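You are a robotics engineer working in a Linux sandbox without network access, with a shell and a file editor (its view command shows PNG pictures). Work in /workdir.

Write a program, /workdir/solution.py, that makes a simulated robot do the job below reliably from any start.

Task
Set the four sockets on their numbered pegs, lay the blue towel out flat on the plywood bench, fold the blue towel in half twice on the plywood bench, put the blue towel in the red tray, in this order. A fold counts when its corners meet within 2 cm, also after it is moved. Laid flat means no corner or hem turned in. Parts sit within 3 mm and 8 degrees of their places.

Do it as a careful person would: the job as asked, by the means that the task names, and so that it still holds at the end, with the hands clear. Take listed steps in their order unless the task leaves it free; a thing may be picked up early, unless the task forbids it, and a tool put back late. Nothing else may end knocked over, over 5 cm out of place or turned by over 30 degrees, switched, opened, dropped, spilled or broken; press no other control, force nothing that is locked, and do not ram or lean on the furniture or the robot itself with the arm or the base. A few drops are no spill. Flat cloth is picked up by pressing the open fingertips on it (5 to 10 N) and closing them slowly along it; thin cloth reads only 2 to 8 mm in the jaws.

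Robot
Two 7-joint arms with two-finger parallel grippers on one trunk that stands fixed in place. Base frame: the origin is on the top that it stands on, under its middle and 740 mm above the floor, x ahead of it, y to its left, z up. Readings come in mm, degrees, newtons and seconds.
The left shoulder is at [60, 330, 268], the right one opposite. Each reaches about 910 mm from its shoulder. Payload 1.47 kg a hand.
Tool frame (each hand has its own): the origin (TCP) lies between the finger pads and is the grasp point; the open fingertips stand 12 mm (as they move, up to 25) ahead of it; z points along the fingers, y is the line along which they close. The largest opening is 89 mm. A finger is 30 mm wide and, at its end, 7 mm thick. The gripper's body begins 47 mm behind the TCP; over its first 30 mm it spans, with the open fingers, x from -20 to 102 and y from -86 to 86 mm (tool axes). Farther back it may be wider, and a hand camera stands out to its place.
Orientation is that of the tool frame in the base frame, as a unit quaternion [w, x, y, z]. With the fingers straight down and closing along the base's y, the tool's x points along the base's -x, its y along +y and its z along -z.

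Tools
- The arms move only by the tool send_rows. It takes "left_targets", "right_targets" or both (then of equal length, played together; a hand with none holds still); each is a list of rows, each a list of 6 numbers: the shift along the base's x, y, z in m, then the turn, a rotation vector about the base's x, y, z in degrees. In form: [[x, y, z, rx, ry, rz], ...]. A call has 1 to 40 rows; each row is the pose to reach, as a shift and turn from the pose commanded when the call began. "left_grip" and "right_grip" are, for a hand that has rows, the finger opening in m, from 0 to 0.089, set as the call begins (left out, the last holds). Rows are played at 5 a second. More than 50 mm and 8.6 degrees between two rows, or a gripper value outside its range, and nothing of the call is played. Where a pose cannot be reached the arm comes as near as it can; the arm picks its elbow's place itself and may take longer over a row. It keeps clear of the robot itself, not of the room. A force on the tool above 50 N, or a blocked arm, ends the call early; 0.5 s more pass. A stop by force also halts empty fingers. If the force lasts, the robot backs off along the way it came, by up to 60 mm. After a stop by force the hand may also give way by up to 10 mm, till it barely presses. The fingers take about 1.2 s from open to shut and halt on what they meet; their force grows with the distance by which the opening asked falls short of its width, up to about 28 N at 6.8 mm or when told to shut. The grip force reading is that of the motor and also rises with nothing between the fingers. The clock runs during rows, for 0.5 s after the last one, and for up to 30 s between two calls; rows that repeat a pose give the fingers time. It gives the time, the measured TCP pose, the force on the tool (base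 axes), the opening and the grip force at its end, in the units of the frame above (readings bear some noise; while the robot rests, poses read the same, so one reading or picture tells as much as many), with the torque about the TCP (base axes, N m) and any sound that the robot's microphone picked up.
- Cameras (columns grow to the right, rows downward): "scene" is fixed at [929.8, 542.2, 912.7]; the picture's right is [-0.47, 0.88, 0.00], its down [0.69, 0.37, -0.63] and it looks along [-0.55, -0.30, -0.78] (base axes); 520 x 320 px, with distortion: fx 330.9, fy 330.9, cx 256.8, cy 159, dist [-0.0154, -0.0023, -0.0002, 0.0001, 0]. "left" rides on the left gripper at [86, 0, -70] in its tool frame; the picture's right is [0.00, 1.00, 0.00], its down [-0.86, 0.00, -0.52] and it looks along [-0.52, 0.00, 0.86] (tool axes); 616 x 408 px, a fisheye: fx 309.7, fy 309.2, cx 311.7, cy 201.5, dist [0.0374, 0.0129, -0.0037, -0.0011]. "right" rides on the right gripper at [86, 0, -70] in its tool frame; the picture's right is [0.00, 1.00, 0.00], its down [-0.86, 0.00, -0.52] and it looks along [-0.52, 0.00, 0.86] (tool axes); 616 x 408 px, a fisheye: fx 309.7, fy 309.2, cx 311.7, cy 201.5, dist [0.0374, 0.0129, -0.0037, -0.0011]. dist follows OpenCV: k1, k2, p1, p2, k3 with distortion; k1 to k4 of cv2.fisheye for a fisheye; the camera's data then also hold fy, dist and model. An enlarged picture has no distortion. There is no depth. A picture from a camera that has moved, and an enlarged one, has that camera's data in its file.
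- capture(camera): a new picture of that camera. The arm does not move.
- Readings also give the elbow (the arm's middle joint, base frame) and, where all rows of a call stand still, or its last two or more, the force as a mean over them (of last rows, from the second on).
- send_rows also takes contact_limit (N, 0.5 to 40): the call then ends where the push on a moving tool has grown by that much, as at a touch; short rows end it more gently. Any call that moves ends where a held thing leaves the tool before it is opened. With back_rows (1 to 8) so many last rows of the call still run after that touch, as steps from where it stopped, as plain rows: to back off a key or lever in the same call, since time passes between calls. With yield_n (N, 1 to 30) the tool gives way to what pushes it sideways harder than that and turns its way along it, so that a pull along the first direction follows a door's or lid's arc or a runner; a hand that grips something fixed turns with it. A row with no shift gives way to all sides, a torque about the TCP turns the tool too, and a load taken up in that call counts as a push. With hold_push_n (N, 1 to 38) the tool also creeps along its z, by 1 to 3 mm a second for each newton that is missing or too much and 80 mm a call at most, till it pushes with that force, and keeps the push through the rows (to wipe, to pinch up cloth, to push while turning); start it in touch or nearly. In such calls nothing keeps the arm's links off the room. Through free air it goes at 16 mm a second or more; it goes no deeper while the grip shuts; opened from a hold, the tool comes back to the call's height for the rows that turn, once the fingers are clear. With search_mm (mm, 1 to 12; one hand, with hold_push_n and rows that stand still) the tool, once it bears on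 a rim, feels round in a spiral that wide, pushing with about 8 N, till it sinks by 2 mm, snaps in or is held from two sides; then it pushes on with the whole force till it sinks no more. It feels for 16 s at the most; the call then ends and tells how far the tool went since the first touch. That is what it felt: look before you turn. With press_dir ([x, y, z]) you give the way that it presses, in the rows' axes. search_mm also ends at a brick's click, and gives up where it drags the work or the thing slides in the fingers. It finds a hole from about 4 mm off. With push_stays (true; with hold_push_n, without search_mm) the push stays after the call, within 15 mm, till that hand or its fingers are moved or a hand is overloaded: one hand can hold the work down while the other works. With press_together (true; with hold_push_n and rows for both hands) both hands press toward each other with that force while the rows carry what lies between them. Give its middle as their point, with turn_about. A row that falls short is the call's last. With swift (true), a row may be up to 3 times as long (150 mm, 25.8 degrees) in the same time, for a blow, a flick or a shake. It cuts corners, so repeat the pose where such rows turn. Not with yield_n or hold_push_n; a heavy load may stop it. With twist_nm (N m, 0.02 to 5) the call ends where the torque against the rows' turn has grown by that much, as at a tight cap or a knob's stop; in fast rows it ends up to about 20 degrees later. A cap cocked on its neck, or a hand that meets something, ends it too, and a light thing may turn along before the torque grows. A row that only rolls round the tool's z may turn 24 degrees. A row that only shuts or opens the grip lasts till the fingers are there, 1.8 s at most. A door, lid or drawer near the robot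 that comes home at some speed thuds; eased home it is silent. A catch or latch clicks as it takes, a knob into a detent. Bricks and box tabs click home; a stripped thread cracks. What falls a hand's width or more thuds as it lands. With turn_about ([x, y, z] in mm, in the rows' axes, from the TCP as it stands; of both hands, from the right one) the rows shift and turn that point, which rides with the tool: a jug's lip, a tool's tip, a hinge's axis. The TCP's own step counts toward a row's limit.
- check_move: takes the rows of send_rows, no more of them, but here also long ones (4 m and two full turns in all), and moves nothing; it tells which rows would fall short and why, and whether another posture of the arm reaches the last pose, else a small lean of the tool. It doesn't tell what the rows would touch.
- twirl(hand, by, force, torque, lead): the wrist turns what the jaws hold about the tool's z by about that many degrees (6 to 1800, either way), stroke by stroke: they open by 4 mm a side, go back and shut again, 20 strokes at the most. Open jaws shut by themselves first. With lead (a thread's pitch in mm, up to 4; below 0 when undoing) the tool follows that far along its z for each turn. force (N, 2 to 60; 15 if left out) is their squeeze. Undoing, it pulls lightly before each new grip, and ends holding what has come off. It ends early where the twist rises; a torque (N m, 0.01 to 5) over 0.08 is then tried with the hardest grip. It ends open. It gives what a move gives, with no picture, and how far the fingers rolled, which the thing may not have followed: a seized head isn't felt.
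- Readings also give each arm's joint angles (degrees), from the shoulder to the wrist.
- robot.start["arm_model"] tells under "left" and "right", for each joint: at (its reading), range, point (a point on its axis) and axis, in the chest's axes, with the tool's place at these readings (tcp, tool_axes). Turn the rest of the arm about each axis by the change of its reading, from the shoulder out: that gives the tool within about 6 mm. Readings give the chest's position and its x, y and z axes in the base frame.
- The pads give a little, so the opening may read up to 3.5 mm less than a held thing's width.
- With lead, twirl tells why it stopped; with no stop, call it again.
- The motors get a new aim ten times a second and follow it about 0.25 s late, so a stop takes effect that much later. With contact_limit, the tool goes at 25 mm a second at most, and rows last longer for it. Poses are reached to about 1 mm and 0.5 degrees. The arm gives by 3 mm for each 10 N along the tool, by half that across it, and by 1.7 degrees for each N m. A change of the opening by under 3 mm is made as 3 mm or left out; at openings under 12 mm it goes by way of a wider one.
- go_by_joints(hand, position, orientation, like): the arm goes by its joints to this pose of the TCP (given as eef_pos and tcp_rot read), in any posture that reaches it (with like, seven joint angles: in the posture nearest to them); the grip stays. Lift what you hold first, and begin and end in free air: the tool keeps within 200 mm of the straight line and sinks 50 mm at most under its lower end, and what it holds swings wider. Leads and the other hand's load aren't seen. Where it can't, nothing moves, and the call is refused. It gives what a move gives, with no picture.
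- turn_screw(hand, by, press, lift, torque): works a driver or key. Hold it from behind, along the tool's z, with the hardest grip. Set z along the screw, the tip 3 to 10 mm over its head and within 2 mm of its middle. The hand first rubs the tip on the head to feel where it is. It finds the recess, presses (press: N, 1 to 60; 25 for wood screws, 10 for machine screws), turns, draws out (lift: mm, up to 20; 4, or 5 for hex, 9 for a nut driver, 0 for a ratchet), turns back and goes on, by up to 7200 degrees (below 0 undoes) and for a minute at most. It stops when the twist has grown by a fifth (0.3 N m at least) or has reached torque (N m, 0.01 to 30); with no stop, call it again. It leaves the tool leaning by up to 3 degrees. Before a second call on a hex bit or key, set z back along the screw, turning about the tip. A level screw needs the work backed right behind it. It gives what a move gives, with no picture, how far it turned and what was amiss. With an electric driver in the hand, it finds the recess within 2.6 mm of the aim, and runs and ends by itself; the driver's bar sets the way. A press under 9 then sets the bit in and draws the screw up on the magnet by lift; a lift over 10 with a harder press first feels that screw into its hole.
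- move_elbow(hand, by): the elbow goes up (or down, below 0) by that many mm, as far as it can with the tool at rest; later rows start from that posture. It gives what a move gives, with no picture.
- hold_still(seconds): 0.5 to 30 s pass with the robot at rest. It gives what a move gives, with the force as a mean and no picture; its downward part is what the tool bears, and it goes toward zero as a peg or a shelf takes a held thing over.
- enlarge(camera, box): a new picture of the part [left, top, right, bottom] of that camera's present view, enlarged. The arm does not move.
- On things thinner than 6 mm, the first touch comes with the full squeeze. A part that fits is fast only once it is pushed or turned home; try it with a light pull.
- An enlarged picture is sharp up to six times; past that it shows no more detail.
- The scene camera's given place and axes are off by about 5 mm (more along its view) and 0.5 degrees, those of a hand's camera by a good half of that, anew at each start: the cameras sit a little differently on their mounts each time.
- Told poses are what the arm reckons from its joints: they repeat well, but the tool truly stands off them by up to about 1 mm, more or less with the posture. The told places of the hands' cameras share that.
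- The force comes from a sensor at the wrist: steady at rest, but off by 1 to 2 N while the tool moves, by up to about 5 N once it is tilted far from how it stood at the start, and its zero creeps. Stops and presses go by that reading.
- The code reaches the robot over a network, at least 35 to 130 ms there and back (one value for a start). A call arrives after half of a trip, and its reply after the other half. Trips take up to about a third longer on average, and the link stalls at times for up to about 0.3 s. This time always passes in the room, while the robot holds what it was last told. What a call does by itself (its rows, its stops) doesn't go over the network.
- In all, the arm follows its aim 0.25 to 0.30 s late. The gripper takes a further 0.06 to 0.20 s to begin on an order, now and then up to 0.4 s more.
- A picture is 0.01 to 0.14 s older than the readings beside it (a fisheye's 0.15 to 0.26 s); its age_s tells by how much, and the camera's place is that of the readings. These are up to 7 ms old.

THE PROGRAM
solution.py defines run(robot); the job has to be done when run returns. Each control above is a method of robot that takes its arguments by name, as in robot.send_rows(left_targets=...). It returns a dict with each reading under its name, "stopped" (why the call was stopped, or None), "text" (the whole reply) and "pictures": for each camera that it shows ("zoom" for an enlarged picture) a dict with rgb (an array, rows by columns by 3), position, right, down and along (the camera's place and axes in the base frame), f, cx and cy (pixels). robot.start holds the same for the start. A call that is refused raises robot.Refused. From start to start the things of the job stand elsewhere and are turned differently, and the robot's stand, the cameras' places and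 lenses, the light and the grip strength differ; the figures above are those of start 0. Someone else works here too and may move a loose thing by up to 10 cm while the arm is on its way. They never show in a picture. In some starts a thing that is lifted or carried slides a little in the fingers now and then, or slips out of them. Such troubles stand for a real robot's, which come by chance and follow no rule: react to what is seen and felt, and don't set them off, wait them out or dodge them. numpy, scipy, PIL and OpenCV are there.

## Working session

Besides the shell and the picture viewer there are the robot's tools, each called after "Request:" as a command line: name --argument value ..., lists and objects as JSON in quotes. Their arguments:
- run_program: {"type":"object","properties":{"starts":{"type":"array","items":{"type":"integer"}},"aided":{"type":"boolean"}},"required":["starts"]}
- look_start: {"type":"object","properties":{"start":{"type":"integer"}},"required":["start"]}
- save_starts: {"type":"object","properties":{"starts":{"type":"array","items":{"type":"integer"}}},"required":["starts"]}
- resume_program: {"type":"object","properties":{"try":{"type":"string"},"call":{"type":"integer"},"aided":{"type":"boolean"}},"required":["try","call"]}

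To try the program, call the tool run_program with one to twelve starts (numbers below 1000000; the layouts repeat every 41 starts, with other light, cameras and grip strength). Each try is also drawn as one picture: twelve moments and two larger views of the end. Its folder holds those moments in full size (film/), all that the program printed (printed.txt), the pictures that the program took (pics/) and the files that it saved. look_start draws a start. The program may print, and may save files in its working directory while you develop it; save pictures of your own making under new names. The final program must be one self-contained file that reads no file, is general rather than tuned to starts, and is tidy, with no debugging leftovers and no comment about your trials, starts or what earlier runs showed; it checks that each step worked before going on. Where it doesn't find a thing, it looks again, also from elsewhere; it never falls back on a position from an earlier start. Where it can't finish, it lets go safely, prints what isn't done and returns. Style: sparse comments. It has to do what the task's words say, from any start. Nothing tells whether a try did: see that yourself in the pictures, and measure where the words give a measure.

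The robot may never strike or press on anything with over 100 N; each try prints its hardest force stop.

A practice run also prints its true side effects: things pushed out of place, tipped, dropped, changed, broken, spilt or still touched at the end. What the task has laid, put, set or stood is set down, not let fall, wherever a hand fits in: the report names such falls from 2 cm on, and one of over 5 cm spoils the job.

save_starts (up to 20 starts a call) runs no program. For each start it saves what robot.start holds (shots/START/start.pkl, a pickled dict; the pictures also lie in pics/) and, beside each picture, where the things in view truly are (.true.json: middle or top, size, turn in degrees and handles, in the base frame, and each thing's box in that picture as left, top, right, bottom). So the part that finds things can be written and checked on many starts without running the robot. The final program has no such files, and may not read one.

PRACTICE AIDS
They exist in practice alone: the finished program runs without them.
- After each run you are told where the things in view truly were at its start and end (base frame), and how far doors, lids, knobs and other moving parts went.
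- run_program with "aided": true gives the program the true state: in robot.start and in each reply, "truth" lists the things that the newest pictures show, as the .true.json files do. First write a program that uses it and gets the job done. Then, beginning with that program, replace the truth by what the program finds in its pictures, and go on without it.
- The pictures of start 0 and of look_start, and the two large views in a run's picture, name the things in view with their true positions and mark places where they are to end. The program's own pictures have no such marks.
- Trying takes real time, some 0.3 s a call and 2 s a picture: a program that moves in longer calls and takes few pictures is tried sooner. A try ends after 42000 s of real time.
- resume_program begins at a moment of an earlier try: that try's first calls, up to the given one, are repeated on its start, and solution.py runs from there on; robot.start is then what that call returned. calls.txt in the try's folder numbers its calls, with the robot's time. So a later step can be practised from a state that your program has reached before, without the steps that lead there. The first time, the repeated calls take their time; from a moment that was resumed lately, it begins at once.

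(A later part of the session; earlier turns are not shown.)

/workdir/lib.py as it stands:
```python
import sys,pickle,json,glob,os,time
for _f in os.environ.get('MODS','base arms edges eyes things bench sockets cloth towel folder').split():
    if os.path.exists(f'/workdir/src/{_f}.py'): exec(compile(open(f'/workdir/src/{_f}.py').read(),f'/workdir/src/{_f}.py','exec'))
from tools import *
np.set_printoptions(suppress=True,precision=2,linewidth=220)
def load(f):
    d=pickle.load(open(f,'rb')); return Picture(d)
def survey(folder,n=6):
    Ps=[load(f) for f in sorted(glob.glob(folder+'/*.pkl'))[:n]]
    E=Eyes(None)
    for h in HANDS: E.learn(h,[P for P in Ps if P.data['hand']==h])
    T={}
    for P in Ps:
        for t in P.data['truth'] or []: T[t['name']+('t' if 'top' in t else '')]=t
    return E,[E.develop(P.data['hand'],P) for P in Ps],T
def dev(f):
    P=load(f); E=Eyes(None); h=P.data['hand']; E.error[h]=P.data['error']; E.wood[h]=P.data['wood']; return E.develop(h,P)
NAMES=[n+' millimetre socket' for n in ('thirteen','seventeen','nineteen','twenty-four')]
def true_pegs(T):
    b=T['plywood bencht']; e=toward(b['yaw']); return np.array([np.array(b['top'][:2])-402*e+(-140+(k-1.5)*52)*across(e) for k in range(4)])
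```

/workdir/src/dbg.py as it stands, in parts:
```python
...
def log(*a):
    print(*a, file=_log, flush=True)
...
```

```bash
cd /workdir; cat tmp/dd.py; python3 tmp/dd.py 132 133 | cut -c1-220
```

```text
import sys,re,glob,numpy as np
np.set_printoptions(suppress=True,precision=0,linewidth=220)
def C(l): return np.array(eval(re.search(r'T (\[\[.*\]\])',l)[1]),float)
def U(v): return v/np.linalg.norm(v)
for d in sorted(sum((glob.glob(f'runs/{a}*') for a in sys.argv[1:]),[])):
    L=open(d+'/log.txt').read().split('\n'); B=None
    for i,l in enumerate(L):
        if 'STEP fold' in l: flat=C(next(x for x in L[i::-1] if ' T [[' in x))[:,:2]
        if 'take  -> {left' in l and 'right' in l:
            P=np.array([np.array(x.split(),float) for x in re.findall(r'\(\[(.*?)\]',l)]); T=P[:,:2]+24*np.sin(np.radians(P[:,4:]))-np.array([8*U(p[4:]) if abs(p[4:]).max()>1 else [0,0] for p in P])
        if 'lay  -> Over' in l:
            m=re.search(r'Over\((\w+) skew (-?\d+).*near \[(.*?)\] far \[(.*?)\]',l); near,far=(np.array(m[k].split(),float) for k in (3,4))
            out=U(near-far); s=np.sign(int(m[2])); n=s*np.array([-out[1],out[0]]); B=np.array([out,n]).T
            hang=C(next(x for x in L[i::-1] if 'HANG T' in x))
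        if B is not None and l.split()[:2]==['prerelease','T']:
            c=C(l); f=sorted(np.argsort(c[:,:2]@out)[:2],key=lambda i:c[i,2]); nU,nL,fL,fU=3-f[1],3-f[0],f[0],f[1]; pre=c[:,:2]@B
        if B is not None and l.split()[:2]==['bite','T']:
            b=C(l)[:,:2]@B; B=None
            o=U(T[0]-T[1])*(1 if m[1]=='left' else -1); u=np.array([-o[1],o[0]]); q=np.c_[(flat-T[0])@o,-abs((flat-T[0])@u)]; h=np.c_[hang[:,:2]@o,hang[:,2]]
            D=lambda q:'d %3.0f %3.0f n %3.0f %3.0f'%(q[nL,0]-q[nU,0],q[fL,0]-q[fU,0],q[nL,1]-q[nU,1],q[fL,1]-q[fU,1])
            print(d[5:].ljust(13),m[1][0],m[2],'ang %4.0f'%np.degrees(np.arctan2(o[1],o[0])),'| flat',D(q),'| hang',D(h),'| laid',D(pre),'| bite',D(b))
132_start116  l 20 ang   40 | flat d  33  34 n   7   3 | hang d  11  12 n   0   0 | laid d   4   7 n  11   2 | bite d   8   6 n   5   2
132_start117  l 20 ang   38 | flat d -25 -27 n   1   1 | hang d  -6  -3 n   2  -2 | laid d   3  -4 n -20  -0 | bite d  -6  -4 n  -3  -0
132_start118  l 20 ang   40 | flat d  20  29 n   8   7 | hang d  -1   3 n   1   0 | laid d   1   3 n   5   2 | bite d  -2   2 n   3   2
132_start119  l 20 ang  140 | flat d  22  19 n  -1  -3 | hang d -10 -14 n   0  13 | laid d -13 -18 n  -0  24 | bite d -13 -18 n   1  24
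132_start121  l 20 ang  141 | flat d   0   3 n  -2  -4 | hang d   4   2 n   1   2 | laid d  10   6 n   2   3 | bite d   8   6 n   4   3
132_start122  l 20 ang   40 | flat d  31  33 n   2  -5 | hang d   6   8 n   1   2 | laid d   3   6 n   5   3 | bite d   7   7 n  17   2
132_start124  l 20 ang  139 | flat d   5  -9 n  -2  -0 | hang d   4  -8 n   1  -2 | laid d  -6 -13 n  -7  -1 | bite d  -7 -12 n  -7  -1
132_start126  l 20 ang  139 | flat d  19  17 n  -3   3 | hang d -11 -15 n   0  20 | laid d -10 -16 n   2  29 | bite d -11 -16 n   1  27
132_start128  l 20 ang  139 | flat d   5  -4 n   4   2 | hang d  -1  -6 n   0   0 | laid d -10 -10 n  -5   2 | bite d  -9  -9 n  -2   2
133_start130  l 20 ang  140 | flat d   5   6 n   2   1 | hang d   4   2 n  -2   1 | laid d   9  10 n   3  -0 | bite d  21   9 n   6  -1
133_start131  l 20 ang  140 | flat d -16 -22 n  -1  -1 | hang d  -7 -14 n   1   3 | laid d -11 -15 n  -6   1 | bite d -12 -15 n  -4   3
133_start132  l 20 ang  139 | flat d  -8 -10 n  -2  -1 | hang d  -1  -1 n  -1   0 | laid d  -6  -1 n  14   3 | bite d   0  -2 n   3   3
133_start132  l 20 ang   33 | flat d  -5  -7 n   4  -2 | hang d  -8 -11 n  -2  -3 | laid d  -1  -8 n  -0   0 | bite d  -2  -8 n   3   0
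133_start133  l 20 ang  140 | flat d  -2   4 n  -1   6 | hang d   2   5 n  -2   2 | laid d   9  12 n   5  -0 | bite d  10  12 n   5  -0
133_start135  l 20 ang   40 | flat d   8   8 n   1   6 | hang d   3   6 n   1   1 | laid d   0   2 n  10   2 | bite d   1   2 n   0   2
133_start137  l 20 ang   38 | flat d  16  19 n  -0  -0 | hang d   5   6 n   0   1 | laid d  -0   5 n  11   3 | bite d   3   5 n   3   3
133_start138  l 20 ang   40 | flat d  12  16 n   7   2 | hang d   1  -4 n   2  -2 | laid d  -1   3 n   7   1 | bite d  -0   3 n   7   1
133_start139  l 20 ang   37 | flat d -12  -9 n   0  10 | hang d  -4   1 n   2   7 | laid d  -0  -7 n   1   1 | bite d   0  -7 n   8   2
133_start141  l 20 ang   39 | flat d  16  20 n   4   4 | hang d   4   9 n   1   0 | laid d   2   7 n   8   0 | bite d   2   7 n   5   0
```

```bash
cd /workdir; cat > tmp/sp.py <<'E'
import sys,re,glob,numpy as np
np.set_printoptions(suppress=True,precision=0,linewidth=220)
def C(l): return np.array(eval(re.search(r'T (\[\[.*\]\])',l)[1]),float)
def U(v): return v/np.linalg.norm(v)
N=np.linalg.norm
for d in sorted(sum((glob.glob(f'runs/{a}*') for a in sys.argv[1:]),[])):
    L=open(d+'/log.txt').read().split('\n'); on=False
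    for i,l in enumerate(L):
        if 'STEP fold' in l: flat=C(next(x for x in L[i::-1] if ' T [[' in x)); on=True
        if not on: continue
        if 'take  -> {left' in l and 'right' in l:
            P=np.array([np.array(x.split(),float) for x in re.findall(r'\(\[(.*?)\]',l)]); T=P[:,:2]+24*np.sin(np.radians(P[:,4:]))
        if 'tauten  ->' in l: ta=float(l.split()[-1])
        if 'HANG T' in l: hang=C(l)
        if l.split()[:2]==['prerelease','T']:
            c=C(l); on=False; W=lambda c:'%3.0f %3.0f sh %3.0f'%(N(c[0]-c[3]),N(c[1]-c[2]),(N(c[0]-c[2])-N(c[1]-c[3])))
            o=U(T[0]-T[1])
            print(d[5:].ljust(13),'ang %3.0f pinch %.0f taut %.0f'%(np.degrees(np.arctan2(o[1],o[0])),N(T[0]-T[1]),ta),P[:,3],N(P[:,4:],axis=1),'| flat',W(flat),'| hang',W(hang),'open %3.0f %3.0f'%(N(hang[0]-hang[1]),N(hang[2]-hang[3])),'| laid',W(c))
E
python3 tmp/sp.py 132 133 | sort -k3n
```

```text
133_start132  ang  33 pinch 258 taut 271 [33. 33.] [0. 0.] | flat 287 289 sh -12 | hang 285 288 sh -20 open  13  10 | laid 287 293 sh  -8
133_start139  ang  37 pinch 260 taut 274 [38. 38.] [0. 0.] | flat 287 285 sh  -3 | hang 284 280 sh  -4 open  25   5 | laid 285 291 sh  -7
132_start117  ang  38 pinch 235 taut 261 [38. 38.] [0. 0.] | flat 292 293 sh -28 | hang 288 286 sh  -7 open  11  18 | laid 288 292 sh  -5
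133_start137  ang  38 pinch 249 taut 268 [38. 38.] [0. 0.] | flat 292 295 sh -19 | hang 290 292 sh -11 open  14  17 | laid 289 293 sh  -7
133_start141  ang  39 pinch 248 taut 271 [39. 39.] [0. 0.] | flat 291 295 sh -20 | hang 289 294 sh -13 open  13   9 | laid 291 294 sh -11
132_start116  ang  40 pinch 233 taut 264 [40. 40.] [0. 0.] | flat 288 289 sh -33 | hang 284 285 sh -22 open  24  18 | laid 288 289 sh -13
132_start118  ang  40 pinch 235 taut 258 [40. 40.] [0. 0.] | flat 293 284 sh -26 | hang 287 283 sh  -2 open   2   4 | laid 290 289 sh  -5
132_start122  ang  40 pinch 234 taut 264 [39. 39.] [0. 0.] | flat 291 292 sh -30 | hang 287 289 sh -13 open  15   8 | laid 289 292 sh -10
133_start135  ang  40 pinch 253 taut 271 [40. 40.] [0. 0.] | flat 293 293 sh -13 | hang 291 288 sh  -9 open  20  17 | laid 289 289 sh  -4
133_start138  ang  40 pinch 252 taut 274 [40. 40.] [0. 0.] | flat 295 290 sh -11 | hang 286 290 sh   3 open   7   5 | laid 291 288 sh  -3
132_start124  ang 139 pinch 252 taut 261 [139. 139.] [0. 0.] | flat 282 296 sh   1 | hang 282 294 sh   4 open   7   8 | laid 287 293 sh  19
132_start126  ang 139 pinch 237 taut 263 [140. 140.] [0. 0.] | flat 285 283 sh -25 | hang 285 282 sh  27 open  26  14 | laid 290 285 sh  24
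132_start128  ang 139 pinch 250 taut 261 [139. 139.] [0. 0.] | flat 284 293 sh   1 | hang 285 290 sh   7 open   6   6 | laid 291 289 sh  21
133_start132  ang 139 pinch 262 taut 274 [139. 139.] [12.  0.] | flat 293 291 sh   9 | hang 287 287 sh   4 open  21  19 | laid 288 291 sh   4
132_start119  ang 140 pinch 236 taut 259 [140. 140.] [0. 0.] | flat 291 288 sh -21 | hang 291 286 sh  25 open  24  10 | laid 292 290 sh  29
133_start130  ang 140 pinch 263 taut 274 [140. 140.] [0. 0.] | flat 294 294 sh   5 | hang 292 290 sh   6 open  11   3 | laid 289 288 sh  20
133_start131  ang 140 pinch 247 taut 273 [140. 140.] [0. 0.] | flat 288 293 sh  21 | hang 283 289 sh  22 open  12  16 | laid 287 289 sh  27
133_start133  ang 140 pinch 261 taut 270 [140. 140.] [0. 0.] | flat 293 288 sh   7 | hang 291 288 sh   7 open   6   4 | laid 288 286 sh  22
132_start121  ang 141 pinch 252 taut 260 [140. 140.] [0. 0.] | flat 291 288 sh   0 | hang 285 287 sh   6 open   3  10 | laid 286 290 sh  17
```

```bash
cd /workdir; cat > tmp/sh.py <<'E'
import sys,re,glob,numpy as np
def C(l): return np.array(eval(re.search(r'T (\[\[.*\]\])',l)[1]),float)
N=np.linalg.norm
sh=lambda c:N(c[0]-c[2])-N(c[1]-c[3])
for d in sorted(sum((glob.glob(f'runs/{a}_*') for a in sys.argv[1:]),[])):
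    L=open(d+'/log.txt').read().split('\n'); out=[]; on=False
    for i,l in enumerate(L):
        if 'PEEK T' in l: out.append('D+' if sh(C(l))>0 else 'D-')
        m=re.search(r'STEP (gather|spread|flatten|smooth|fold)\b',l)
        if m: out.append(m[1][:2].upper()); on=m[1]=='fold'
        m=re.search(r'Land\(\[(.*?)\] (\d+) n \[(.*?)\]',l)
        if m: n=float(m[3].split()[0])
        m=re.search(r'LOOK Sheet\(area ([\d.]+)',l)
        if m and float(m[1])>85: out.append('%.0f%s'%(sh(C(L[i+1])),'d' if n<0 else ''))
        if on and 'HANG T' in l: out.append('h%.0f'%sh(C(l)))
        if on and l.split()[:2]==['prerelease','T']: out.append('L%.0f'%sh(C(l))); on=False
    if 'FO' in out: print(d[5:].replace('start',''),' '.join(out))
E
python3 tmp/sh.py 126 132 133; ls runs | sed 's/_.*//' | uniq -c | awk '$1>5' | tail -8
```

```text
126_101 GA D+ 28 SM 9 FO h15 L11 D+
126_106 GA D+ 20 SM 3 FO h6 L17 D+
126_107 GA D+ D+ 11 SP -3d FL 13d SM -2d FO h-3 L11 D+
126_110 GA D+ 14 SM -8 FO h-0 L3 D+
126_114 GA D+ D+ 16 SP 8 FO h22 GA GA
126_115 GA D+ D+ 19 SP -1d FL 18d SM 1d FO h6 L15 D+ GA D- D-
126_97 GA D+ 18 SM 6 FO h10 L23 D+
126_98 GA D+ 29 SP 9d FO h12 L26 D+ GA D+ SP GA D+ 44 SM 22 FO h15 L31 D+
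132_116 GA D+ 25 SM -33 FO h-22 L-13 D-
132_117 GA D+ 15 SM -28 FO h-7 L-5 D-
132_118 GA D+ D+ D+ D+ D+ D+ 18 FL 26 SM -26 FO h-2 L-5 D-
132_119 GA D+ D+ 37 SP 4 FL 24 SM -21 FO h25 L29 D+ GA D- D- GA D- D-
132_121 GA D+ D+ 51 SP 8 SP 0d FO h6 L17 D+
132_122 GA D+ 14 SM -30 FO h-13 L-10 D-
132_124 GA D+ 22 FL 30 SM -18 FL -13 SP -5 FL 14 FL 15 SP 1d FO h4 L19 D+
132_126 GA D+ D+ 33 FL 29 SP 16 FL 27 SM -25 FO h27 L24 D+ GA D- GA D- GA D-
132_128 GA D+ 23 FL 19 SP 1d FO h7 L21 D+
133_130 GA D+ D+ D+ 66 SP 34 SP 2 FL 7 SP 5d FO h6 L20 D+
133_131 GA D- -2 SP 21 FL 10 SP -12d SM 21d FO h22 L27 D+
133_132 GA D- D- -18 SM 9 FO h4 L4 D+ GA D- -12 FO h-20 L-8 D-
133_133 GA D+ D+ 23 SP 7d FO h7 L22 D+ GA
133_135 GA D+ D+ 12 SM -13 FO h-9 L-4 D-
133_137 GA D+ 14 SM -19 FO h-11 L-7 D-
133_138 GA D+ D+ 2 FL 12 SM -11 FO h3 L-3 D-
133_139 GA D+ 25 SP 13 FL 34 SP GA D- D- -3 FO h-4 L-7 D-
133_141 GA D+ 18 SM -20 FO h-13 L-11 D-
     12 087
     12 090
     12 107
     12 119
     12 123
     12 126
     12 132
     12 133
```

```bash
cd /workdir; cat > tmp/dl.py <<'E'
import sys,re,glob,numpy as np
def C(l): return np.array(eval(re.search(r'T (\[\[.*\]\])',l)[1]),float)
N=np.linalg.norm
sh=lambda c:N(c[0]-c[2])-N(c[1]-c[3])
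R={True:[],False:[]}
for d in sorted(sum((glob.glob(f'runs/{a}_*') for a in sys.argv[1:]),[])):
    L=open(d+'/log.txt').read().split('\n'); out=[]
    for i,l in enumerate(L):
        if 'level  ->' in l: le=float(l.split()[-1])
        if 'STEP gather' in l: out.append('|')
        if 'PEEK T' in l: R[sh(C(l))>0].append(round(le)); out.append('%.0f%s'%(le,'+' if sh(C(l))>0 else '-'))
    if any('-' in o for o in out): print(d[5:],*out)
for k in R: print(k,sorted(R[k]))
E
python3 tmp/dl.py 119 123 126 132 133; grep -h "smooth" -A6 runs/133_start131/log.txt runs/133_start137/log.txt runs/133_start132/log.txt| cut -c1-50,150-330 | head -40; cat exp/e78.py
```

```text
119_start12 | 503+ 511+ 511+ | 499- | 500- 500+
119_start9 | 481- 492- | 490- | 497- 497+ | |
123_start45 | 512+ 515+ 515+ | 509- 497-
123_start49 | 497+ 503+ | 482- 489-
123_start51 | 489+ 497+ 502+ | 488- | 494- 494-
123_start52 | 506+ 506- | 505+ | 486- 499- | 483-
123_start54 | 497+ 507+ | 519- 500- | 495- 488- 500-
123_start55 | 499+ 515+ 515+ | 495+ | 499-
123_start70 | 496+ 507+ | | | | 482-
123_start71 | 512+ 502+ 507+ | 504+ 510+ 510- | 499+ 511+ 503+
123_start80 | 507+ 505+ 508+ 508+ 508- | 534+
123_start9 | 502- | 500- | 502- 504- 504+ | 499-
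126_start104 | 499+ | 495+ 502+ 498+ 505+ 501+ 509+ | 488-
126_start115 | 493+ 510+ 510+ | 478- 483-
132_start116 | 510+ 510-
132_start117 | 510+ 510-
132_start118 | 505+ 506+ 508+ 509+ 507+ 502+ 502-
132_start119 | 506+ 506+ 506+ | 501- 511- | 506- 505-
132_start122 | 514+ 514-
132_start123 | 505+ 503+ 504+ | 507+ | 484-
132_start126 | 500+ 505+ 505+ | 488- | 503- | 505-
133_start131 | 501- 501+
133_start132 | 487- 496- 496+ | 500- 500-
133_start135 | 509+ 512+ 512-
133_start137 | 520+ 520-
133_start138 | 510+ 509+ 509-
133_start139 | 494+ | 484- 471- 471-
133_start141 | 513+ 513-
True [480, 488, 488, 489, 490, 490, 490, 491, 492, 492, 492, 493, 494, 495, 495, 495, 495, 495, 496, 496, 496, 496, 496, 496, 496, 497, 497, 497, 497, 498, 498, 498, 498, 498, 499, 499, 499, 499, 499, 499, 500, 500, 500, 500, 500, 501, 501, 501, 501, 502, 502, 502, 502, 502, 502, 503, 503, 503, 503, 503, 503, 504, 504, 504, 504, 504, 504, 504, 504, 504, 504, 505, 505, 505, 505, 505, 505, 505, 505, 505, 505, 505, 505, 505, 505, 506, 506, 506, 506, 506, 506, 506, 506, 507, 507, 507, 507, 507, 507, 507, 507, 508, 508, 508, 508, 508, 508, 508, 508, 509, 509, 509, 509, 509, 509, 509, 509, 509, 509, 509, 509, 510, 510, 510, 510, 510, 510, 510, 510, 510, 510, 511, 511, 511, 511, 511, 511, 511, 511, 511, 511, 511, 512, 512, 512, 512, 512, 512, 512, 513, 513, 514, 514, 514, 515, 515, 515, 515, 515, 516, 516, 517, 517, 517, 517, 520, 534]
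False [471, 471, 478, 481, 482, 482, 483, 483, 484, 484, 486, 487, 488, 488, 488, 488, 489, 490, 492, 494, 494, 495, 496, 497, 497, 499, 499, 499, 499, 500, 500, 500, 500, 500, 500, 501, 501, 502, 502, 502, 503, 504, 505, 505, 506, 506, 508, 509, 509, 510, 510, 510, 511, 512, 513, 514, 519, 520]
[481.9 #51] STEP smooth
    {'left': 36.0}  l t 485.1 [556.5 158.2 149.6] 
    {'right': 36.0}  r t 489.9 [155.4  11.3 149.1]
   HALT stopped in row 2 (left hand): the force onong as th  {'contact_limit': 4} l t 494.1 [556.6 157.9  25.8] [-87.  -0.  -0.] F [-0.3 -0.4  0.7] w 36.4 0.0 q [ 21  28  -2 116   2  36 -69] ez 502.0
   HALT stopped in row 2 (right hand): the force olong as t  {'contact_limit': 4} r t 495.6 [155.3  10.6  25.9] [90.  0.  0.] F [-0.2 -0.6  0.8] w 36.4 0.0 q [ 64   4  10 153  -2  23 -14] ez 557.1
    {'left': 89.0}  l t 506.4 [306.7 131.6 399.7] 
[507.4 #52 cpu0.0] streak ([393.  339.7]) -> 0.05
--
[343.4 #37] STEP smooth
    {'left': 36.0}  l t 347.1 [321.8 392.7 150.3] 
    {'right': 36.0}  r t 349.4 [379.7 -30.7 149.2]
   HALT stopped in row 2 (left hand): the force onong as th  {'contact_limit': 4} l t 352.9 [321.6 393.8  25.9] [-12.   0.   0.] F [-0.1 -0.5  1.8] w 36.5 0.1 q [-10 -10  -5 170  -3  21 -24] ez 565.9
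   HALT stopped in row 2 (right hand): the force olong as t  {'contact_limit': 4} r t 354.5 [379.3 -29.8  26.1] [-8. -0. -0.] F [0.3 0.  1.3] w 35.6 0.1 q [ 19  17  23 135 -13  30  61] ez 534.0
    {'right': 89.0}  r t 363.1 [305.4 138.9 400.2]
[364.1 #38 cpu0.0] streak ([110.5 274.1]) -> 0.02
--
[471.0 #54] STEP smooth
    {'left': 36.0}  l t 474.4 [400.8 253.3 149.9] 
    {'right': 36.0}  r t 477.6 [ 322.9 -165.8  149
   HALT stopped in row 2 (left hand): the force onong as th  {'contact_limit': 4} l t 482.1 [401.5 252.7  26.2] [ 5.  0. -0.] F [0.7 0.8 1.9] w 35.6 0.8 q [-21   4  33 154  -5  23  21] ez 558.2
   HALT stopped in row 2 (right hand): the force olong as t  {'contact_limit': 4} r t 483.6 [ 322.8 -166.5   26.4] [ 8.  0. -0.] F [-1.1  0.7  3.7] w 36.0 0.1 q [-43 -13  82 160  32  25   1] ez 555.0
    {'left': 89.0}  l t 493.2 [315.7  89.4 400.5] 
[494.3 #55 cpu0.0] streak ([396.7 310.3]) -> 0.02
_rel = ClothHands.release
def _rel2(self, hands, *a):
    if a:
        A = self.arms; snap(A, tips_of(A.aim[hands[0]]), 150); gaps(A, "   prerelease")
    return _rel(self, hands, *a)
ClothHands.release = _rel2
_so = ClothHands.slip_out
def _so2(self, hand):
    A = self.arms; snap(A, tips_of(A.aim[hand]), 220); gaps(A, "   preslip"); return _so(self, hand)
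ClothHands.slip_out = _so2
trace(Sheet, "streak"); trace(TowelFolder, "well_folded", args=False)
```

```bash
cd /workdir; sed -e "s/out.append('%.0f%s'%(sh(C(L\[i+1\])),'d' if n<0 else ''))/c=C(L[i+1]); out.append('%.0f\/%.0f%s'%(N(c[0]-c[2]),N(c[1]-c[3]),'d' if n<0 else ''))/" tmp/sh.py > tmp/sh2.py; python3 tmp/sh2.py 123 126 132 133 | sed 's/D+ //g' | cut -c1-200
```

```text
123_45 GA 544/525 FL 546/524 FO 546/524 FO h19 L30 GA D- D-
123_46 GA 543/519 FO h24 L36 D+
123_51 GA 538/469 SP GA D- GA D- 529/526 FL 530/544 FO h-4 L-2 D-
123_52 GA 545/525 FO h-27 L-13 D- GA SP GA D- D- 532/523 SP GA D-
123_55 GA 542/523 FO h20 L31 GA SP GA D-
123_64 GA 539/517 FL 543/534 FO h17 L13 D+
123_70 GA 534/503 SP 537/507d FL 540/500d FL 540/510d FO h38 GA GA GA GA D-
123_71 GA GA 532/517d FL 542/514d FO h-14 L-21 D- GA D+
123_80 GA 541/512 FL 547/518 FO h-16 L-7 D- GA D+
123_9 GA D- GA D- GA D- D- 508/502 SP 502/538d FL 537/536d FO h5 L3 GA D-
126_101 GA 547/519 SM 546/537 FO h15 L11 D+
126_106 GA 545/524 SM 544/541 FO h6 L17 D+
126_107 GA 520/510 SP 533/536d FL 544/531d SM 541/543d FO h-3 L11 D+
126_110 GA 545/531 SM 537/545 FO h-0 L3 D+
126_114 GA 535/519 SP 539/531 FO h22 GA GA
126_115 GA 538/518 SP 534/535d FL 546/528d SM 541/540d FO h6 L15 GA D- D-
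126_97 GA 545/527 SM 545/539 FO h10 L23 D+
126_98 GA 540/511 SP 543/534d FO h12 L26 GA SP GA 544/500 SM 540/518 FO h15 L31 D+
132_116 GA 544/520 SM 509/542 FO h-22 L-13 D-
132_117 GA 543/528 SM 517/545 FO h-7 L-5 D-
132_118 GA 540/522 FL 545/520 SM 516/542 FO h-2 L-5 D-
132_119 GA 538/500 SP 532/527 FL 545/522 SM 521/542 FO h25 L29 GA D- D- GA D- D-
132_121 GA 536/486 SP 532/523 SP 537/537d FO h6 L17 D+
132_122 GA 544/531 SM 516/546 FO h-13 L-10 D-
132_124 GA 536/514 FL 548/517 SM 514/531 FL 516/529 SP 533/538 FL 542/528 FL 542/527 SP 540/539d FO h4 L19 D+
132_126 GA 546/513 FL 544/515 SP 534/518 FL 546/519 SM 510/535 FO h27 L24 GA D- GA D- GA D-
132_128 GA 534/511 FL 533/515 SP 536/535d FO h7 L21 D+
133_130 GA 541/474 SP 542/508 SP 529/526 FL 534/526 SP 542/538d FO h6 L20 D+
133_131 GA D- 521/523 SP 536/516 FL 537/527 SP 530/542d SM 546/525d FO h22 L27 D+
133_132 GA D- D- 525/543 SM 543/534 FO h4 L4 GA D- 526/538 FO h-20 L-8 D-
133_133 GA 535/512 SP 540/532d FO h7 L22 GA
133_135 GA 543/530 SM 531/544 FO h-9 L-4 D-
133_137 GA 544/530 SM 528/547 FO h-11 L-7 D-
133_138 GA 536/534 FL 543/532 SM 533/544 FO h3 L-3 D-
133_139 GA 530/505 SP 527/513 FL 546/512 SP GA D- D- 529/532 FO h-4 L-7 D-
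133_141 GA 548/529 SM 526/546 FO h-13 L-11 D-
```

```bash
cd /workdir; cat tmp/land.py; cat tmp/off.py | head -50
```

```text
from off import *
lead=float(sys.argv[1])
for k in range(0,41,2):
    F=layout(k); H=F.hands; H.line=lambda:(None,90,396)
    def onward(place): return H.awkward_pair(place(0, -40), place(0, 230)) + H.awkward_pair(place(190, 215), place(-190, 215)) / 4
    out=[]
    for side in (-1,1):
        P=cheapest(H.lay_places([(225,lead),(225,262),(-225,262),(-225,lead)],70,[side],onward,26))
        seen=set()
        for c,p in P:
            if (p.angle>90) not in seen:
                seen.add(p.angle>90); room=min(F.bench.lookup(H.room,p.end+s*toward(p.angle)-t*p.n) for s in (225,-225) for t in (-55,240))
                out.append('%d: %4.1f %s a%d drag%d dip%d room%d'%(side,c,p.end.round().astype(int).tolist(),p.angle,p.descent[0][0]-307,len(p.descent)==5,room))
    print(k,F.stand,' | '.join(out))
import sys,glob,pickle,time,json,os; sys.path.insert(0,'/workdir'); os.chdir('/workdir/tmp')
from solution import *
def things(k):
    out={}
    for f in sorted(glob.glob(f'/workdir/shots/{k}/pics/*.true.json')):
        for t in json.load(open(f))['things']:
            if 'top' in t or t['name'] not in out: out[t['name']]=t
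    return out
def layout(k):
    T=things(k); b=T['plywood bench']; c=np.array(b['top'][:2]); e=toward(b['yaw'])
    A=Arms.__new__(Arms); A.shoulder={'left':np.array([60,330,268.]),'right':np.array([60,-330,268.])}; A.now={'t':0}
    W=Worker.__new__(Worker); W.arms=A; W.eyes=None; W.bench=B=Bench()
    L,S=np.array(b['size'])/2+5
    B.corners=np.array([c+i*L*e+j*S*across(e) for i,j in ((-1,-1),(1,-1),(1,1),(-1,1))])
    xy=B.grid.points()[...,:2]-c; B.top=(abs(xy@e)<L)&(abs(xy@across(e))<S); B.wall=xy@across(e)>S-15
    B.cloth=np.zeros_like(B.top)
    B.rail=Rail(c-402*e-140*across(e),b['yaw']+90); B.sockets={k: Socket(k, at(B.rail.peg(k), 12)) for k in range(4)}
    F=TowelFolder(W); F.tray=Tray.__new__(Tray); t=T['red tray']; F.tray.middle=np.array(t['top'][:2]); F.tray.yaw=t['yaw']+90; F.hands.map_room(F.tray)
    F.stand={45:'A',90:'B',-90:'D'}[round(b['yaw'])]; F.find_edge=lambda e,i:e
    return F
if __name__=='__main__':
  ims=[]
  for k in range(41):
    F=layout(k); t=time.time(); F.plan_folds(); P=F.fold_places; B=F.bench; H=F.hands
    print(k,F.stand,B.corners.mean(0).round(),F.tray.middle.round(),round(F.tray.yaw),len(P),round(time.time()-t,1),[(round(c,1),p.keeper[0],p.skew,p.near.round().tolist()) for c,p in P[:1]],sorted({(p.keeper[0],p.skew) for c,p in P}))
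    im=np.zeros(B.grid.shape+(3,),np.uint8); im[B.top]=(120,160,200); im[H.clear<0]=(0,0,160); im[B.wall]=(160,80,0)
    for c,p in P[:1]:
        q=np.array([p.near,p.far,p.far+225*p.n,p.near+225*p.n]); cv2.polylines(im,[(B.grid.cells(q)).astype(np.int32)],True,(255,255,255),1)
    im=np.ascontiguousarray(im[::-1][60:300,60:235]); cv2.putText(im,str(k),(0,15),0,0.5,(255,255,255)); ims.append(im)
  while len(ims)%9: ims.append(0*ims[0])
  cv2.imwrite('m.png',np.vstack([np.hstack(ims[i:i+9]) for i in range(0,len(ims),9)]))
```

```bash
cd /workdir/tmp; python3 land.py -60 | head -12; cd ..; grep -h "Land(\|impossible\|STEP spread\|STEP gather" runs/133_start13[0149]/log.txt | cut -c1-200 | grep -v " 90 n"; H=300 python3 looks.py 4 132_121:50,53 132_123:66 132_124:42 132_127:53 132_128:40 133_139:45 133_131:43,46 132_119:44,47 133_133:44
```

```text
0 A -1:  5.4 [440, 20] a50 drag70 dip0 room28 | -1: 13.6 [420, 220] a130 drag70 dip0 room29 | 1: -2.0 [280, 160] a50 drag70 dip1 room38 | 1: 16.9 [220, 20] a140 drag70 dip0 room35
2 D -1:  5.1 [540, -160] a90 drag70 dip0 room45 | -1:  6.2 [460, -80] a110 drag70 dip0 room50 | 1:  5.6 [300, -140] a90 drag70 dip0 room45 | 1:  5.7 [260, -140] a110 drag70 dip0 room75
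4 A -1:  5.3 [440, 40] a50 drag70 dip0 room42 | -1: 13.6 [420, 220] a130 drag70 dip0 room29 | 1: -2.0 [280, 160] a50 drag70 dip1 room45 | 1: 16.9 [220, 20] a140 drag70 dip0 room35
6 B -1: 12.9 [400, 0] a90 drag70 dip0 room45 | -1: 14.7 [360, 20] a100 drag5 dip0 room45 | 1:  8.4 [200, 0] a90 drag70 dip1 room60 | 1: 15.4 [180, -60] a100 drag70 dip0 room45
8 A -1:  5.4 [440, 20] a50 drag70 dip0 room28 | -1: 13.6 [420, 220] a130 drag70 dip0 room29 | 1: -1.9 [280, 160] a40 drag70 dip1 room39 | 1: 16.9 [220, 20] a140 drag70 dip0 room35
10 A -1:  7.3 [440, 20] a50 drag70 dip0 room26 | -1: 14.1 [420, 220] a130 drag70 dip0 room29 | 1: -0.3 [280, 140] a50 drag70 dip1 room33 | 1: 16.9 [220, 20] a140 drag70 dip0 room35
12 A -1:  4.9 [460, 60] a50 drag70 dip0 room42 | -1: 13.6 [420, 220] a130 drag70 dip0 room29 | 1: -2.1 [300, 180] a50 drag70 dip1 room60 | 1: 16.9 [220, 20] a140 drag70 dip0 room35
14 A -1:  5.1 [440, 40] a50 drag70 dip0 room42 | -1: 13.6 [420, 220] a130 drag70 dip0 room29 | 1: -2.1 [300, 180] a50 drag70 dip1 room60 | 1: 16.9 [220, 20] a140 drag70 dip0 room35
16 A -1:  5.4 [440, 20] a50 drag70 dip0 room28 | -1: 13.6 [420, 220] a130 drag70 dip0 room29 | 1: -2.0 [280, 160] a50 drag70 dip1 room42 | 1: 16.9 [220, 20] a140 drag70 dip0 room35
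18 A -1:  7.9 [420, 20] a50 drag70 dip0 room35 | -1: 13.6 [420, 220] a130 drag70 dip0 room29 | 1: -0.3 [280, 140] a50 drag70 dip1 room35 | 1: 16.9 [220, 20] a140 drag70 dip0 room35
20 A -1:  4.9 [460, 60] a50 drag70 dip0 room42 | -1: 13.6 [420, 220] a130 drag70 dip0 room29 | 1: -2.1 [300, 180] a50 drag70 dip1 room60 | 1: 16.9 [220, 20] a140 drag70 dip0 room35
22 A -1:  4.9 [460, 60] a50 drag70 dip0 room42 | -1: 13.6 [420, 220] a130 drag70 dip0 room29 | 1: -2.1 [300, 180] a50 drag70 dip1 room60 | 1: 16.9 [220, 20] a140 drag70 dip0 room35
[195.1 #29] STEP gather
[269.5 #35 cpu0.8] lay  -> Land([300. 120.] 80 n [-1.   0.2])
[337.6 #42 cpu0.9] lay  -> Land([300. 120.] 80 n [-1.   0.2])
[401.1 #49 cpu0.8] lay  -> Land([300. 120.] 80 n [-1.   0.2])
[436.6 #51 cpu0.8] lay  -> Land([440.  20.] 50 n [ 0.8 -0.6])
[452.1 #52] STEP spread
[489.0 #54 cpu1.3] lay  -> Land([440.  20.] 50 n [ 0.8 -0.6])
[504.9 #55] STEP spread
[544.1 #57 cpu0.6] lay  -> Land([440.  20.] 50 n [ 0.8 -0.6])
[580.7 #60] STEP spread
[619.5 #62 cpu1.0] lay  -> Land([280. 140.] 50 n [-0.8  0.6])
[169.2 #28] STEP gather
[290.3 #40 cpu1.3] lay  -> Land([300. 140.] 80 n [-1.   0.2])
[333.5 #42 cpu0.9] lay  -> Land([440. 220.] 130 n [0.8 0.6])
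[347.4 #43] STEP spread
[381.2 #45 cpu0.6] lay  -> Land([440.  20.] 50 n [ 0.8 -0.6])
[421.7 #48] STEP spread
[465.1 #50 cpu0.6] lay  -> Land([280. 140.] 50 n [-0.8  0.6])
[171.3 #28] STEP gather
[350.1 #40 cpu1.1] lay  -> Land([440. 220.] 130 n [0.8 0.6])
[365.6 #41] STEP spread
[409.3 #43 cpu1.2] lay  -> Land([460.  40.] 50 n [ 0.8 -0.6])
[426.0 #44] STEP spread
[462.9 #46 cpu0.7] lay  -> Land([460.  40.] 50 n [ 0.8 -0.6])
[479.8 #47] STEP spread
[527.1 #49 cpu1.2] lay  -> Land([460.  40.] 50 n [ 0.8 -0.6])
[581.9 #53] STEP gather
[848.1 #72 cpu1.0] lay  -> Land([460.  40.] 50 n [ 0.8 -0.6])
[211.2 #36] STEP gather
[293.3 #42 cpu1.2] lay  -> Land([300. 140.] 80 n [-1.   0.2])
[330.3 #44 cpu0.7] lay  -> Land([440.  20.] 50 n [ 0.8 -0.6])
[345.1 #45] STEP spread
[380.2 #47 cpu1.1] lay  -> Land([440.  20.] 50 n [ 0.8 -0.6])
[414.9 #50] STEP spread
[443.5 #52] STEP gather
[570.1 #65 cpu0.8] lay  -> Land([300. 140.] 80 n [-1.   0.2])
[629.6 #69 cpu1.4] lay  -> Land([300. 140.] 80 n [-1.   0.2])
[674.7 #71 cpu0.7] lay  -> Land([440. 220.] 130 n [0.8 0.6])
```

View /workdir/tmp/m.png

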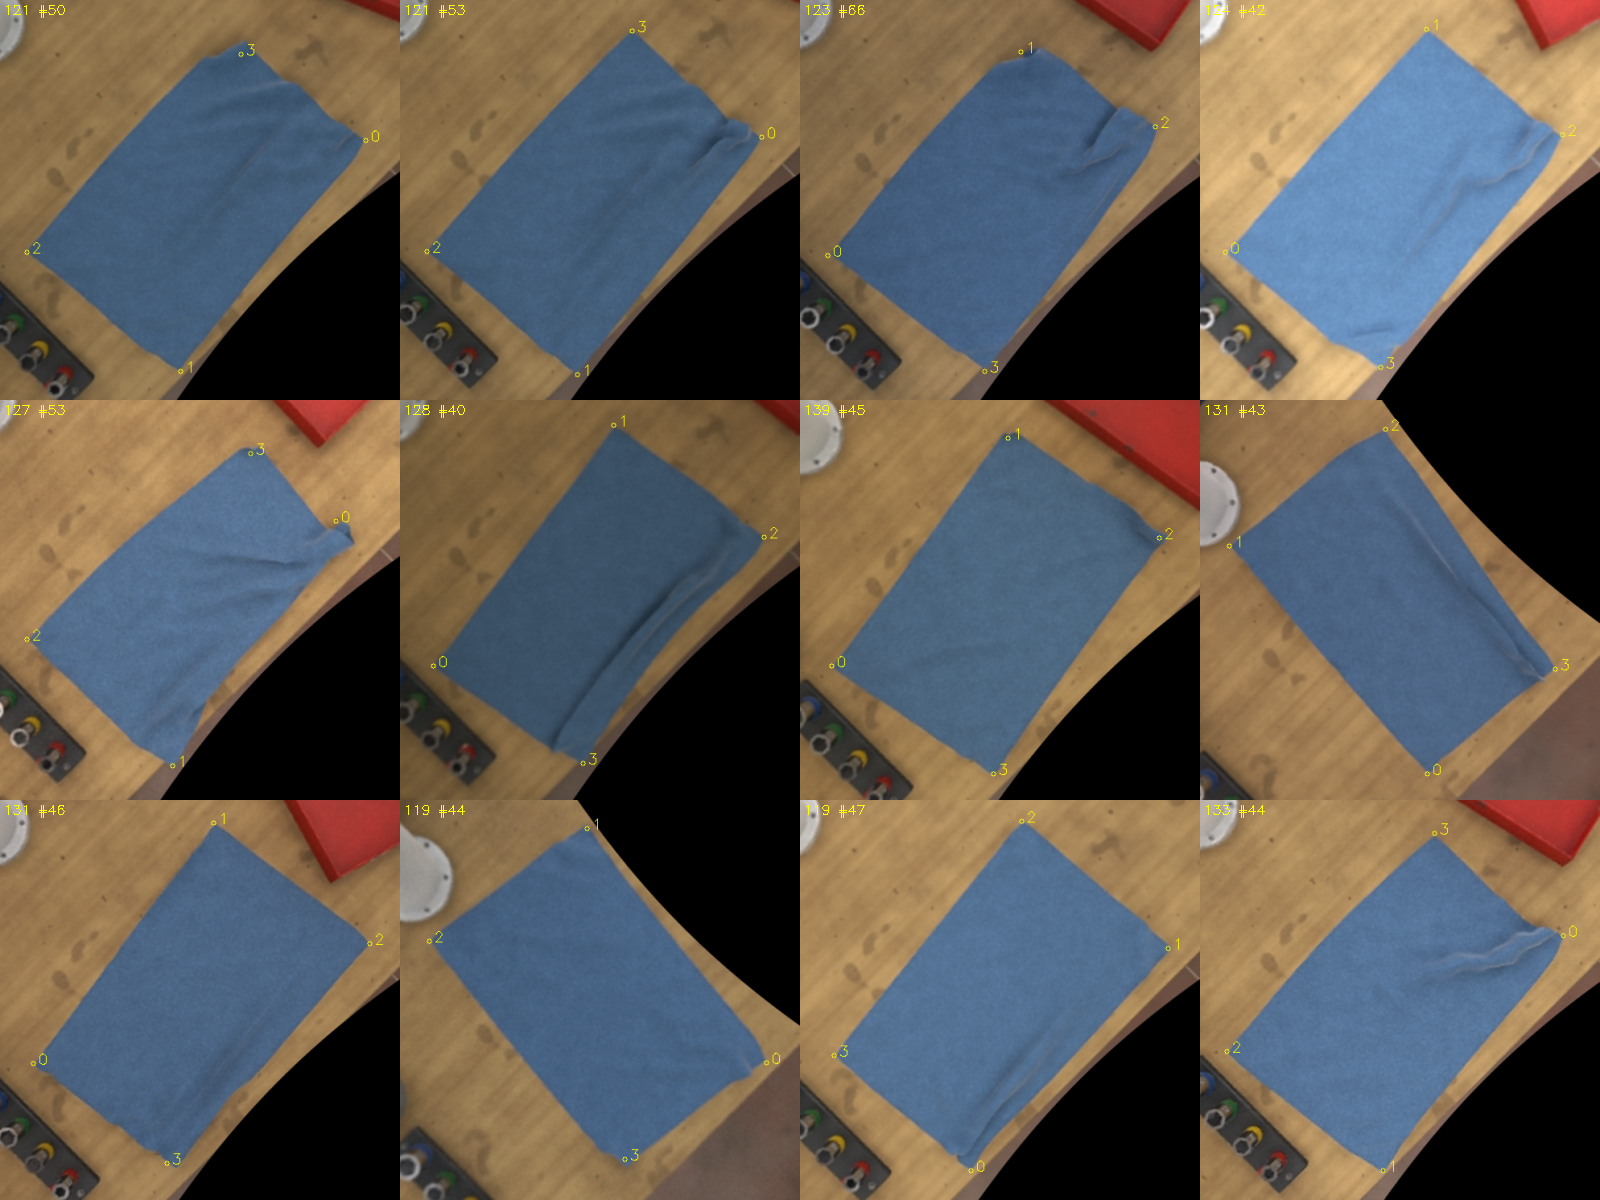

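```bash
cd /workdir; cat > tmp/hg.py <<'E'
import sys,re,glob,numpy as np
def C(l): return np.array(eval(re.search(r'T (\[\[.*\]\])',l)[1]),float)
N=np.linalg.norm
for d in sorted(sum((glob.glob(f'runs/{a}_*') for a in sys.argv[1:]),[])):
    L=open(d+'/log.txt').read().split('\n'); on=False
    for i,l in enumerate(L):
        m=re.search(r'Land\(\[(.*?)\] (\d+) n \[(.*?)\]',l)
        if m: land=m[2]; n=np.array(m[3].split(),float)
        if 'STEP take_peak' in l: on=True; kept='L' if "'right'" in L[i+1] else 'R'; gl=land+('-' if n[0]<0 else '+'); Y={}
        if re.search('STEP (catch|gather)',l): on=False
        if 'tauten  ->' in l: ta=float(l.split()[-1])
        if 'HANG T' in l: h=C(l)
        m=re.search(r"'right': 40\}  (\w) t [\d.]+ \[(.*?)\] \[(.*?)\] F \[(.*?)\]",l)
        if m and on: Y[m[1].upper()]=np.array((m[2]+' '+m[3]+' '+m[4]).split(),float)
        m=re.search(r'#(\d+)\] LOOK Sheet\(area ([\d.]+).*faults \[(.*)\]',l)
        if m and on and Y:
            on=False; k=int(h[:,2].argmax()); e=(h[k^1]-h[k])[:2]; e/=N(e); u=np.array([-e[1],e[0]]); u*=np.sign(u@n); r=lambda j:'%4.0f %4.0f %4.0f'%((h[j]-h[k])[:2]@e,(h[j]-h[k])[:2]@u,(h[j]-h[k])[2])
            print(kept,d[5:].replace('start','').ljust(8),'#'+m[1],gl,land.rjust(3),'c',k,'taut %.0f'%ta,'| under',r(3-k),'| peak',r(k^1),'| far',r(k^2),'| yaw %4.0f'%((Y[kept][3]-float(land)+90)%180-90),'f',max(map(float,m[3].split())))
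E
python3 tmp/hg.py 126 132 133 | sort
```

```text
L 126_106  #40 80-  50 c 2 taut 406 | under   48    3 -288 | peak  432   -0  -55 | far  469  -82 -264 | yaw  -25 f 0.6
L 126_107  #60 90-  50 c 0 taut 409 | under   13  -17 -235 | peak  432   -0  -58 | far  456  -75 -252 | yaw  -22 f 5.9
L 126_114  #44 90-  50 c 0 taut 401 | under    8  -30 -217 | peak  430   -0  -40 | far  456  -38 -255 | yaw  -26 f 3.3
L 126_115  #50 90-  50 c 0 taut 400 | under    5    8 -226 | peak  433    0  -40 | far  447  -59 -265 | yaw  -21 f 3.4
L 126_97   #37 90-  50 c 2 taut 404 | under   32  -16 -291 | peak  430    0  -53 | far  466  -74 -268 | yaw  -26 f 0.7
L 126_98   #45 80-  50 c 2 taut 401 | under   10   -5 -230 | peak  432    0  -50 | far  457  -58 -262 | yaw  -21 f 3.5
L 126_98   #62 80-  50 c 2 taut 412 | under  189    1  -69 | peak  435   -0  -55 | far  476  -47 -265 | yaw  -17 f 17.7
L 126_98   #75 80-  50 c 2 taut 416 | under   43  -16 -277 | peak  440   -0  -50 | far  470  -63 -267 | yaw  -19 f 1.1
L 132_121  #50 90-  50 c 0 taut 398 | under    6  -15 -222 | peak  429   -0  -47 | far  453  -48 -255 | yaw  -24 f 4.4
L 132_123  #53 80-  50 c 2 taut 404 | under   49    9 -133 | peak  431    0  -54 | far  443  -49 -259 | yaw  -20 f 11.4
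L 132_123  #66 80-  50 c 2 taut 394 | under   29  -31 -216 | peak  421   -0  -48 | far  460  -28 -254 | yaw  -20 f 5.6
L 132_124  #42 90-  50 c 2 taut 399 | under    9  -12 -224 | peak  433    0  -43 | far  453  -56 -265 | yaw  -25 f 2.9
L 132_127  #53 80-  50 c 0 taut 409 | under   17  -34 -177 | peak  431    0  -52 | far  443  -26 -259 | yaw  -19 f 5.8
L 132_128  #40 90-  50 c 2 taut 400 | under   13  -32 -253 | peak  418    0  -45 | far  456  -23 -256 | yaw  -27 f 1.9
L 133_130  #52 80-  50 c 2 taut 397 | under   12   -5 -228 | peak  422   -0  -48 | far  459  -20 -255 | yaw  -21 f 3.9
L 133_132  #54 90-  50 c 1 taut 408 | under   25  -26 -286 | peak  425   -0  -41 | far  447  -77 -272 | yaw  -25 f 0.6
L 133_133  #44 80-  50 c 0 taut 394 | under    9    0 -229 | peak  425   -0  -58 | far  447  -63 -267 | yaw  -24 f 3.6
L 133_136  #74 90+  90 c 2 taut 411 | under   39  -13 -173 | peak  437    0  -47 | far  418  -52 -272 | yaw   17 f 8.0
L 133_139  #45 80-  50 c 2 taut 380 | under   15  -37 -276 | peak  382    0  -47 | far  438   -7 -250 | yaw  -26 f 1.1
R 126_101  #40 90- 130 c 2 taut 404 | under   30  -14 -291 | peak  417    0  -66 | far  470  -50 -280 | yaw   25 f 0.7
R 126_104  #40 90- 130 c 2 taut 402 | under    3   -2 -224 | peak  430   -0  -50 | far  449  -52 -267 | yaw   23 f 1.5
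R 126_110  #37 90- 130 c 2 taut 400 | under    4   -1 -231 | peak  426    0  -55 | far  454  -10 -274 | yaw   26 f 0.9
R 132_116  #44 90- 130 c 2 taut 407 | under   25  -11 -288 | peak  417    0  -64 | far  463  -65 -280 | yaw   26 f 0.8
R 132_117  #44 80- 130 c 2 taut 399 | under   33  -18 -279 | peak  425    0  -57 | far  479  -37 -255 | yaw   26 f 0.6
R 132_118  #76 80- 130 c 0 taut 397 | under   22   -0 -231 | peak  426   -0  -45 | far  460  -65 -255 | yaw   20 f 1.0
R 132_119  #44 90- 130 c 0 taut 393 | under   31   16 -230 | peak  422   -0  -50 | far  445  -85 -260 | yaw   20 f 1.9
R 132_122  #46 90- 130 c 2 taut 409 | under   29  -10 -292 | peak  426    0  -73 | far  478  -33 -268 | yaw   26 f 0.5
R 132_126  #43 80- 130 c 0 taut 405 | under   39  -13 -284 | peak  425   -0  -60 | far  475  -47 -268 | yaw   20 f 1.3
R 132_126  #68 80- 130 c 3 taut 401 | under  -19   12 -203 | peak  410    0  -46 | far  418  -37 -289 | yaw   23 f 6.4
R 133_131  #43 80- 130 c 3 taut 394 | under   -2  -37 -214 | peak  414   -0  -49 | far  447  -10 -264 | yaw   15 f 3.5
R 133_132  #69 90- 130 c 3 taut 409 | under   18  -16 -275 | peak  424   -0  -26 | far  455  -36 -283 | yaw   26 f 0.8
R 133_134  #41 90- 130 c 0 taut 401 | under   27   10 -229 | peak  430    0  -44 | far  456  -23 -262 | yaw   21 f 4.1
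R 133_135  #55 90- 130 c 0 taut 417 | under   23  -12 -289 | peak  443   -0  -35 | far  471  -35 -266 | yaw   19 f 0.8
R 133_137  #37 90- 130 c 2 taut 409 | under   36  -16 -289 | peak  428   -0  -56 | far  479  -38 -265 | yaw   26 f 0.7
R 133_138  #41 90- 130 c 0 taut 394 | under   -3  -10 -213 | peak  430    0  -42 | far  442  -11 -262 | yaw   24 f 1.2
R 133_139  #72 80- 130 c 3 taut 419 | under    6   12 -288 | peak  408   -0  -58 | far  447  -31 -271 | yaw   24 f 0.8
R 133_140  #48 90+  90 c 0 taut 422 | under   31  -32 -177 | peak  421   -0  -66 | far  409  -13 -274 | yaw  -17 f 8.3
R 133_141  #47 80- 130 c 2 taut 409 | under   38  -22 -291 | peak  430    0  -61 | far  481  -27 -262 | yaw   25 f 0.6
```

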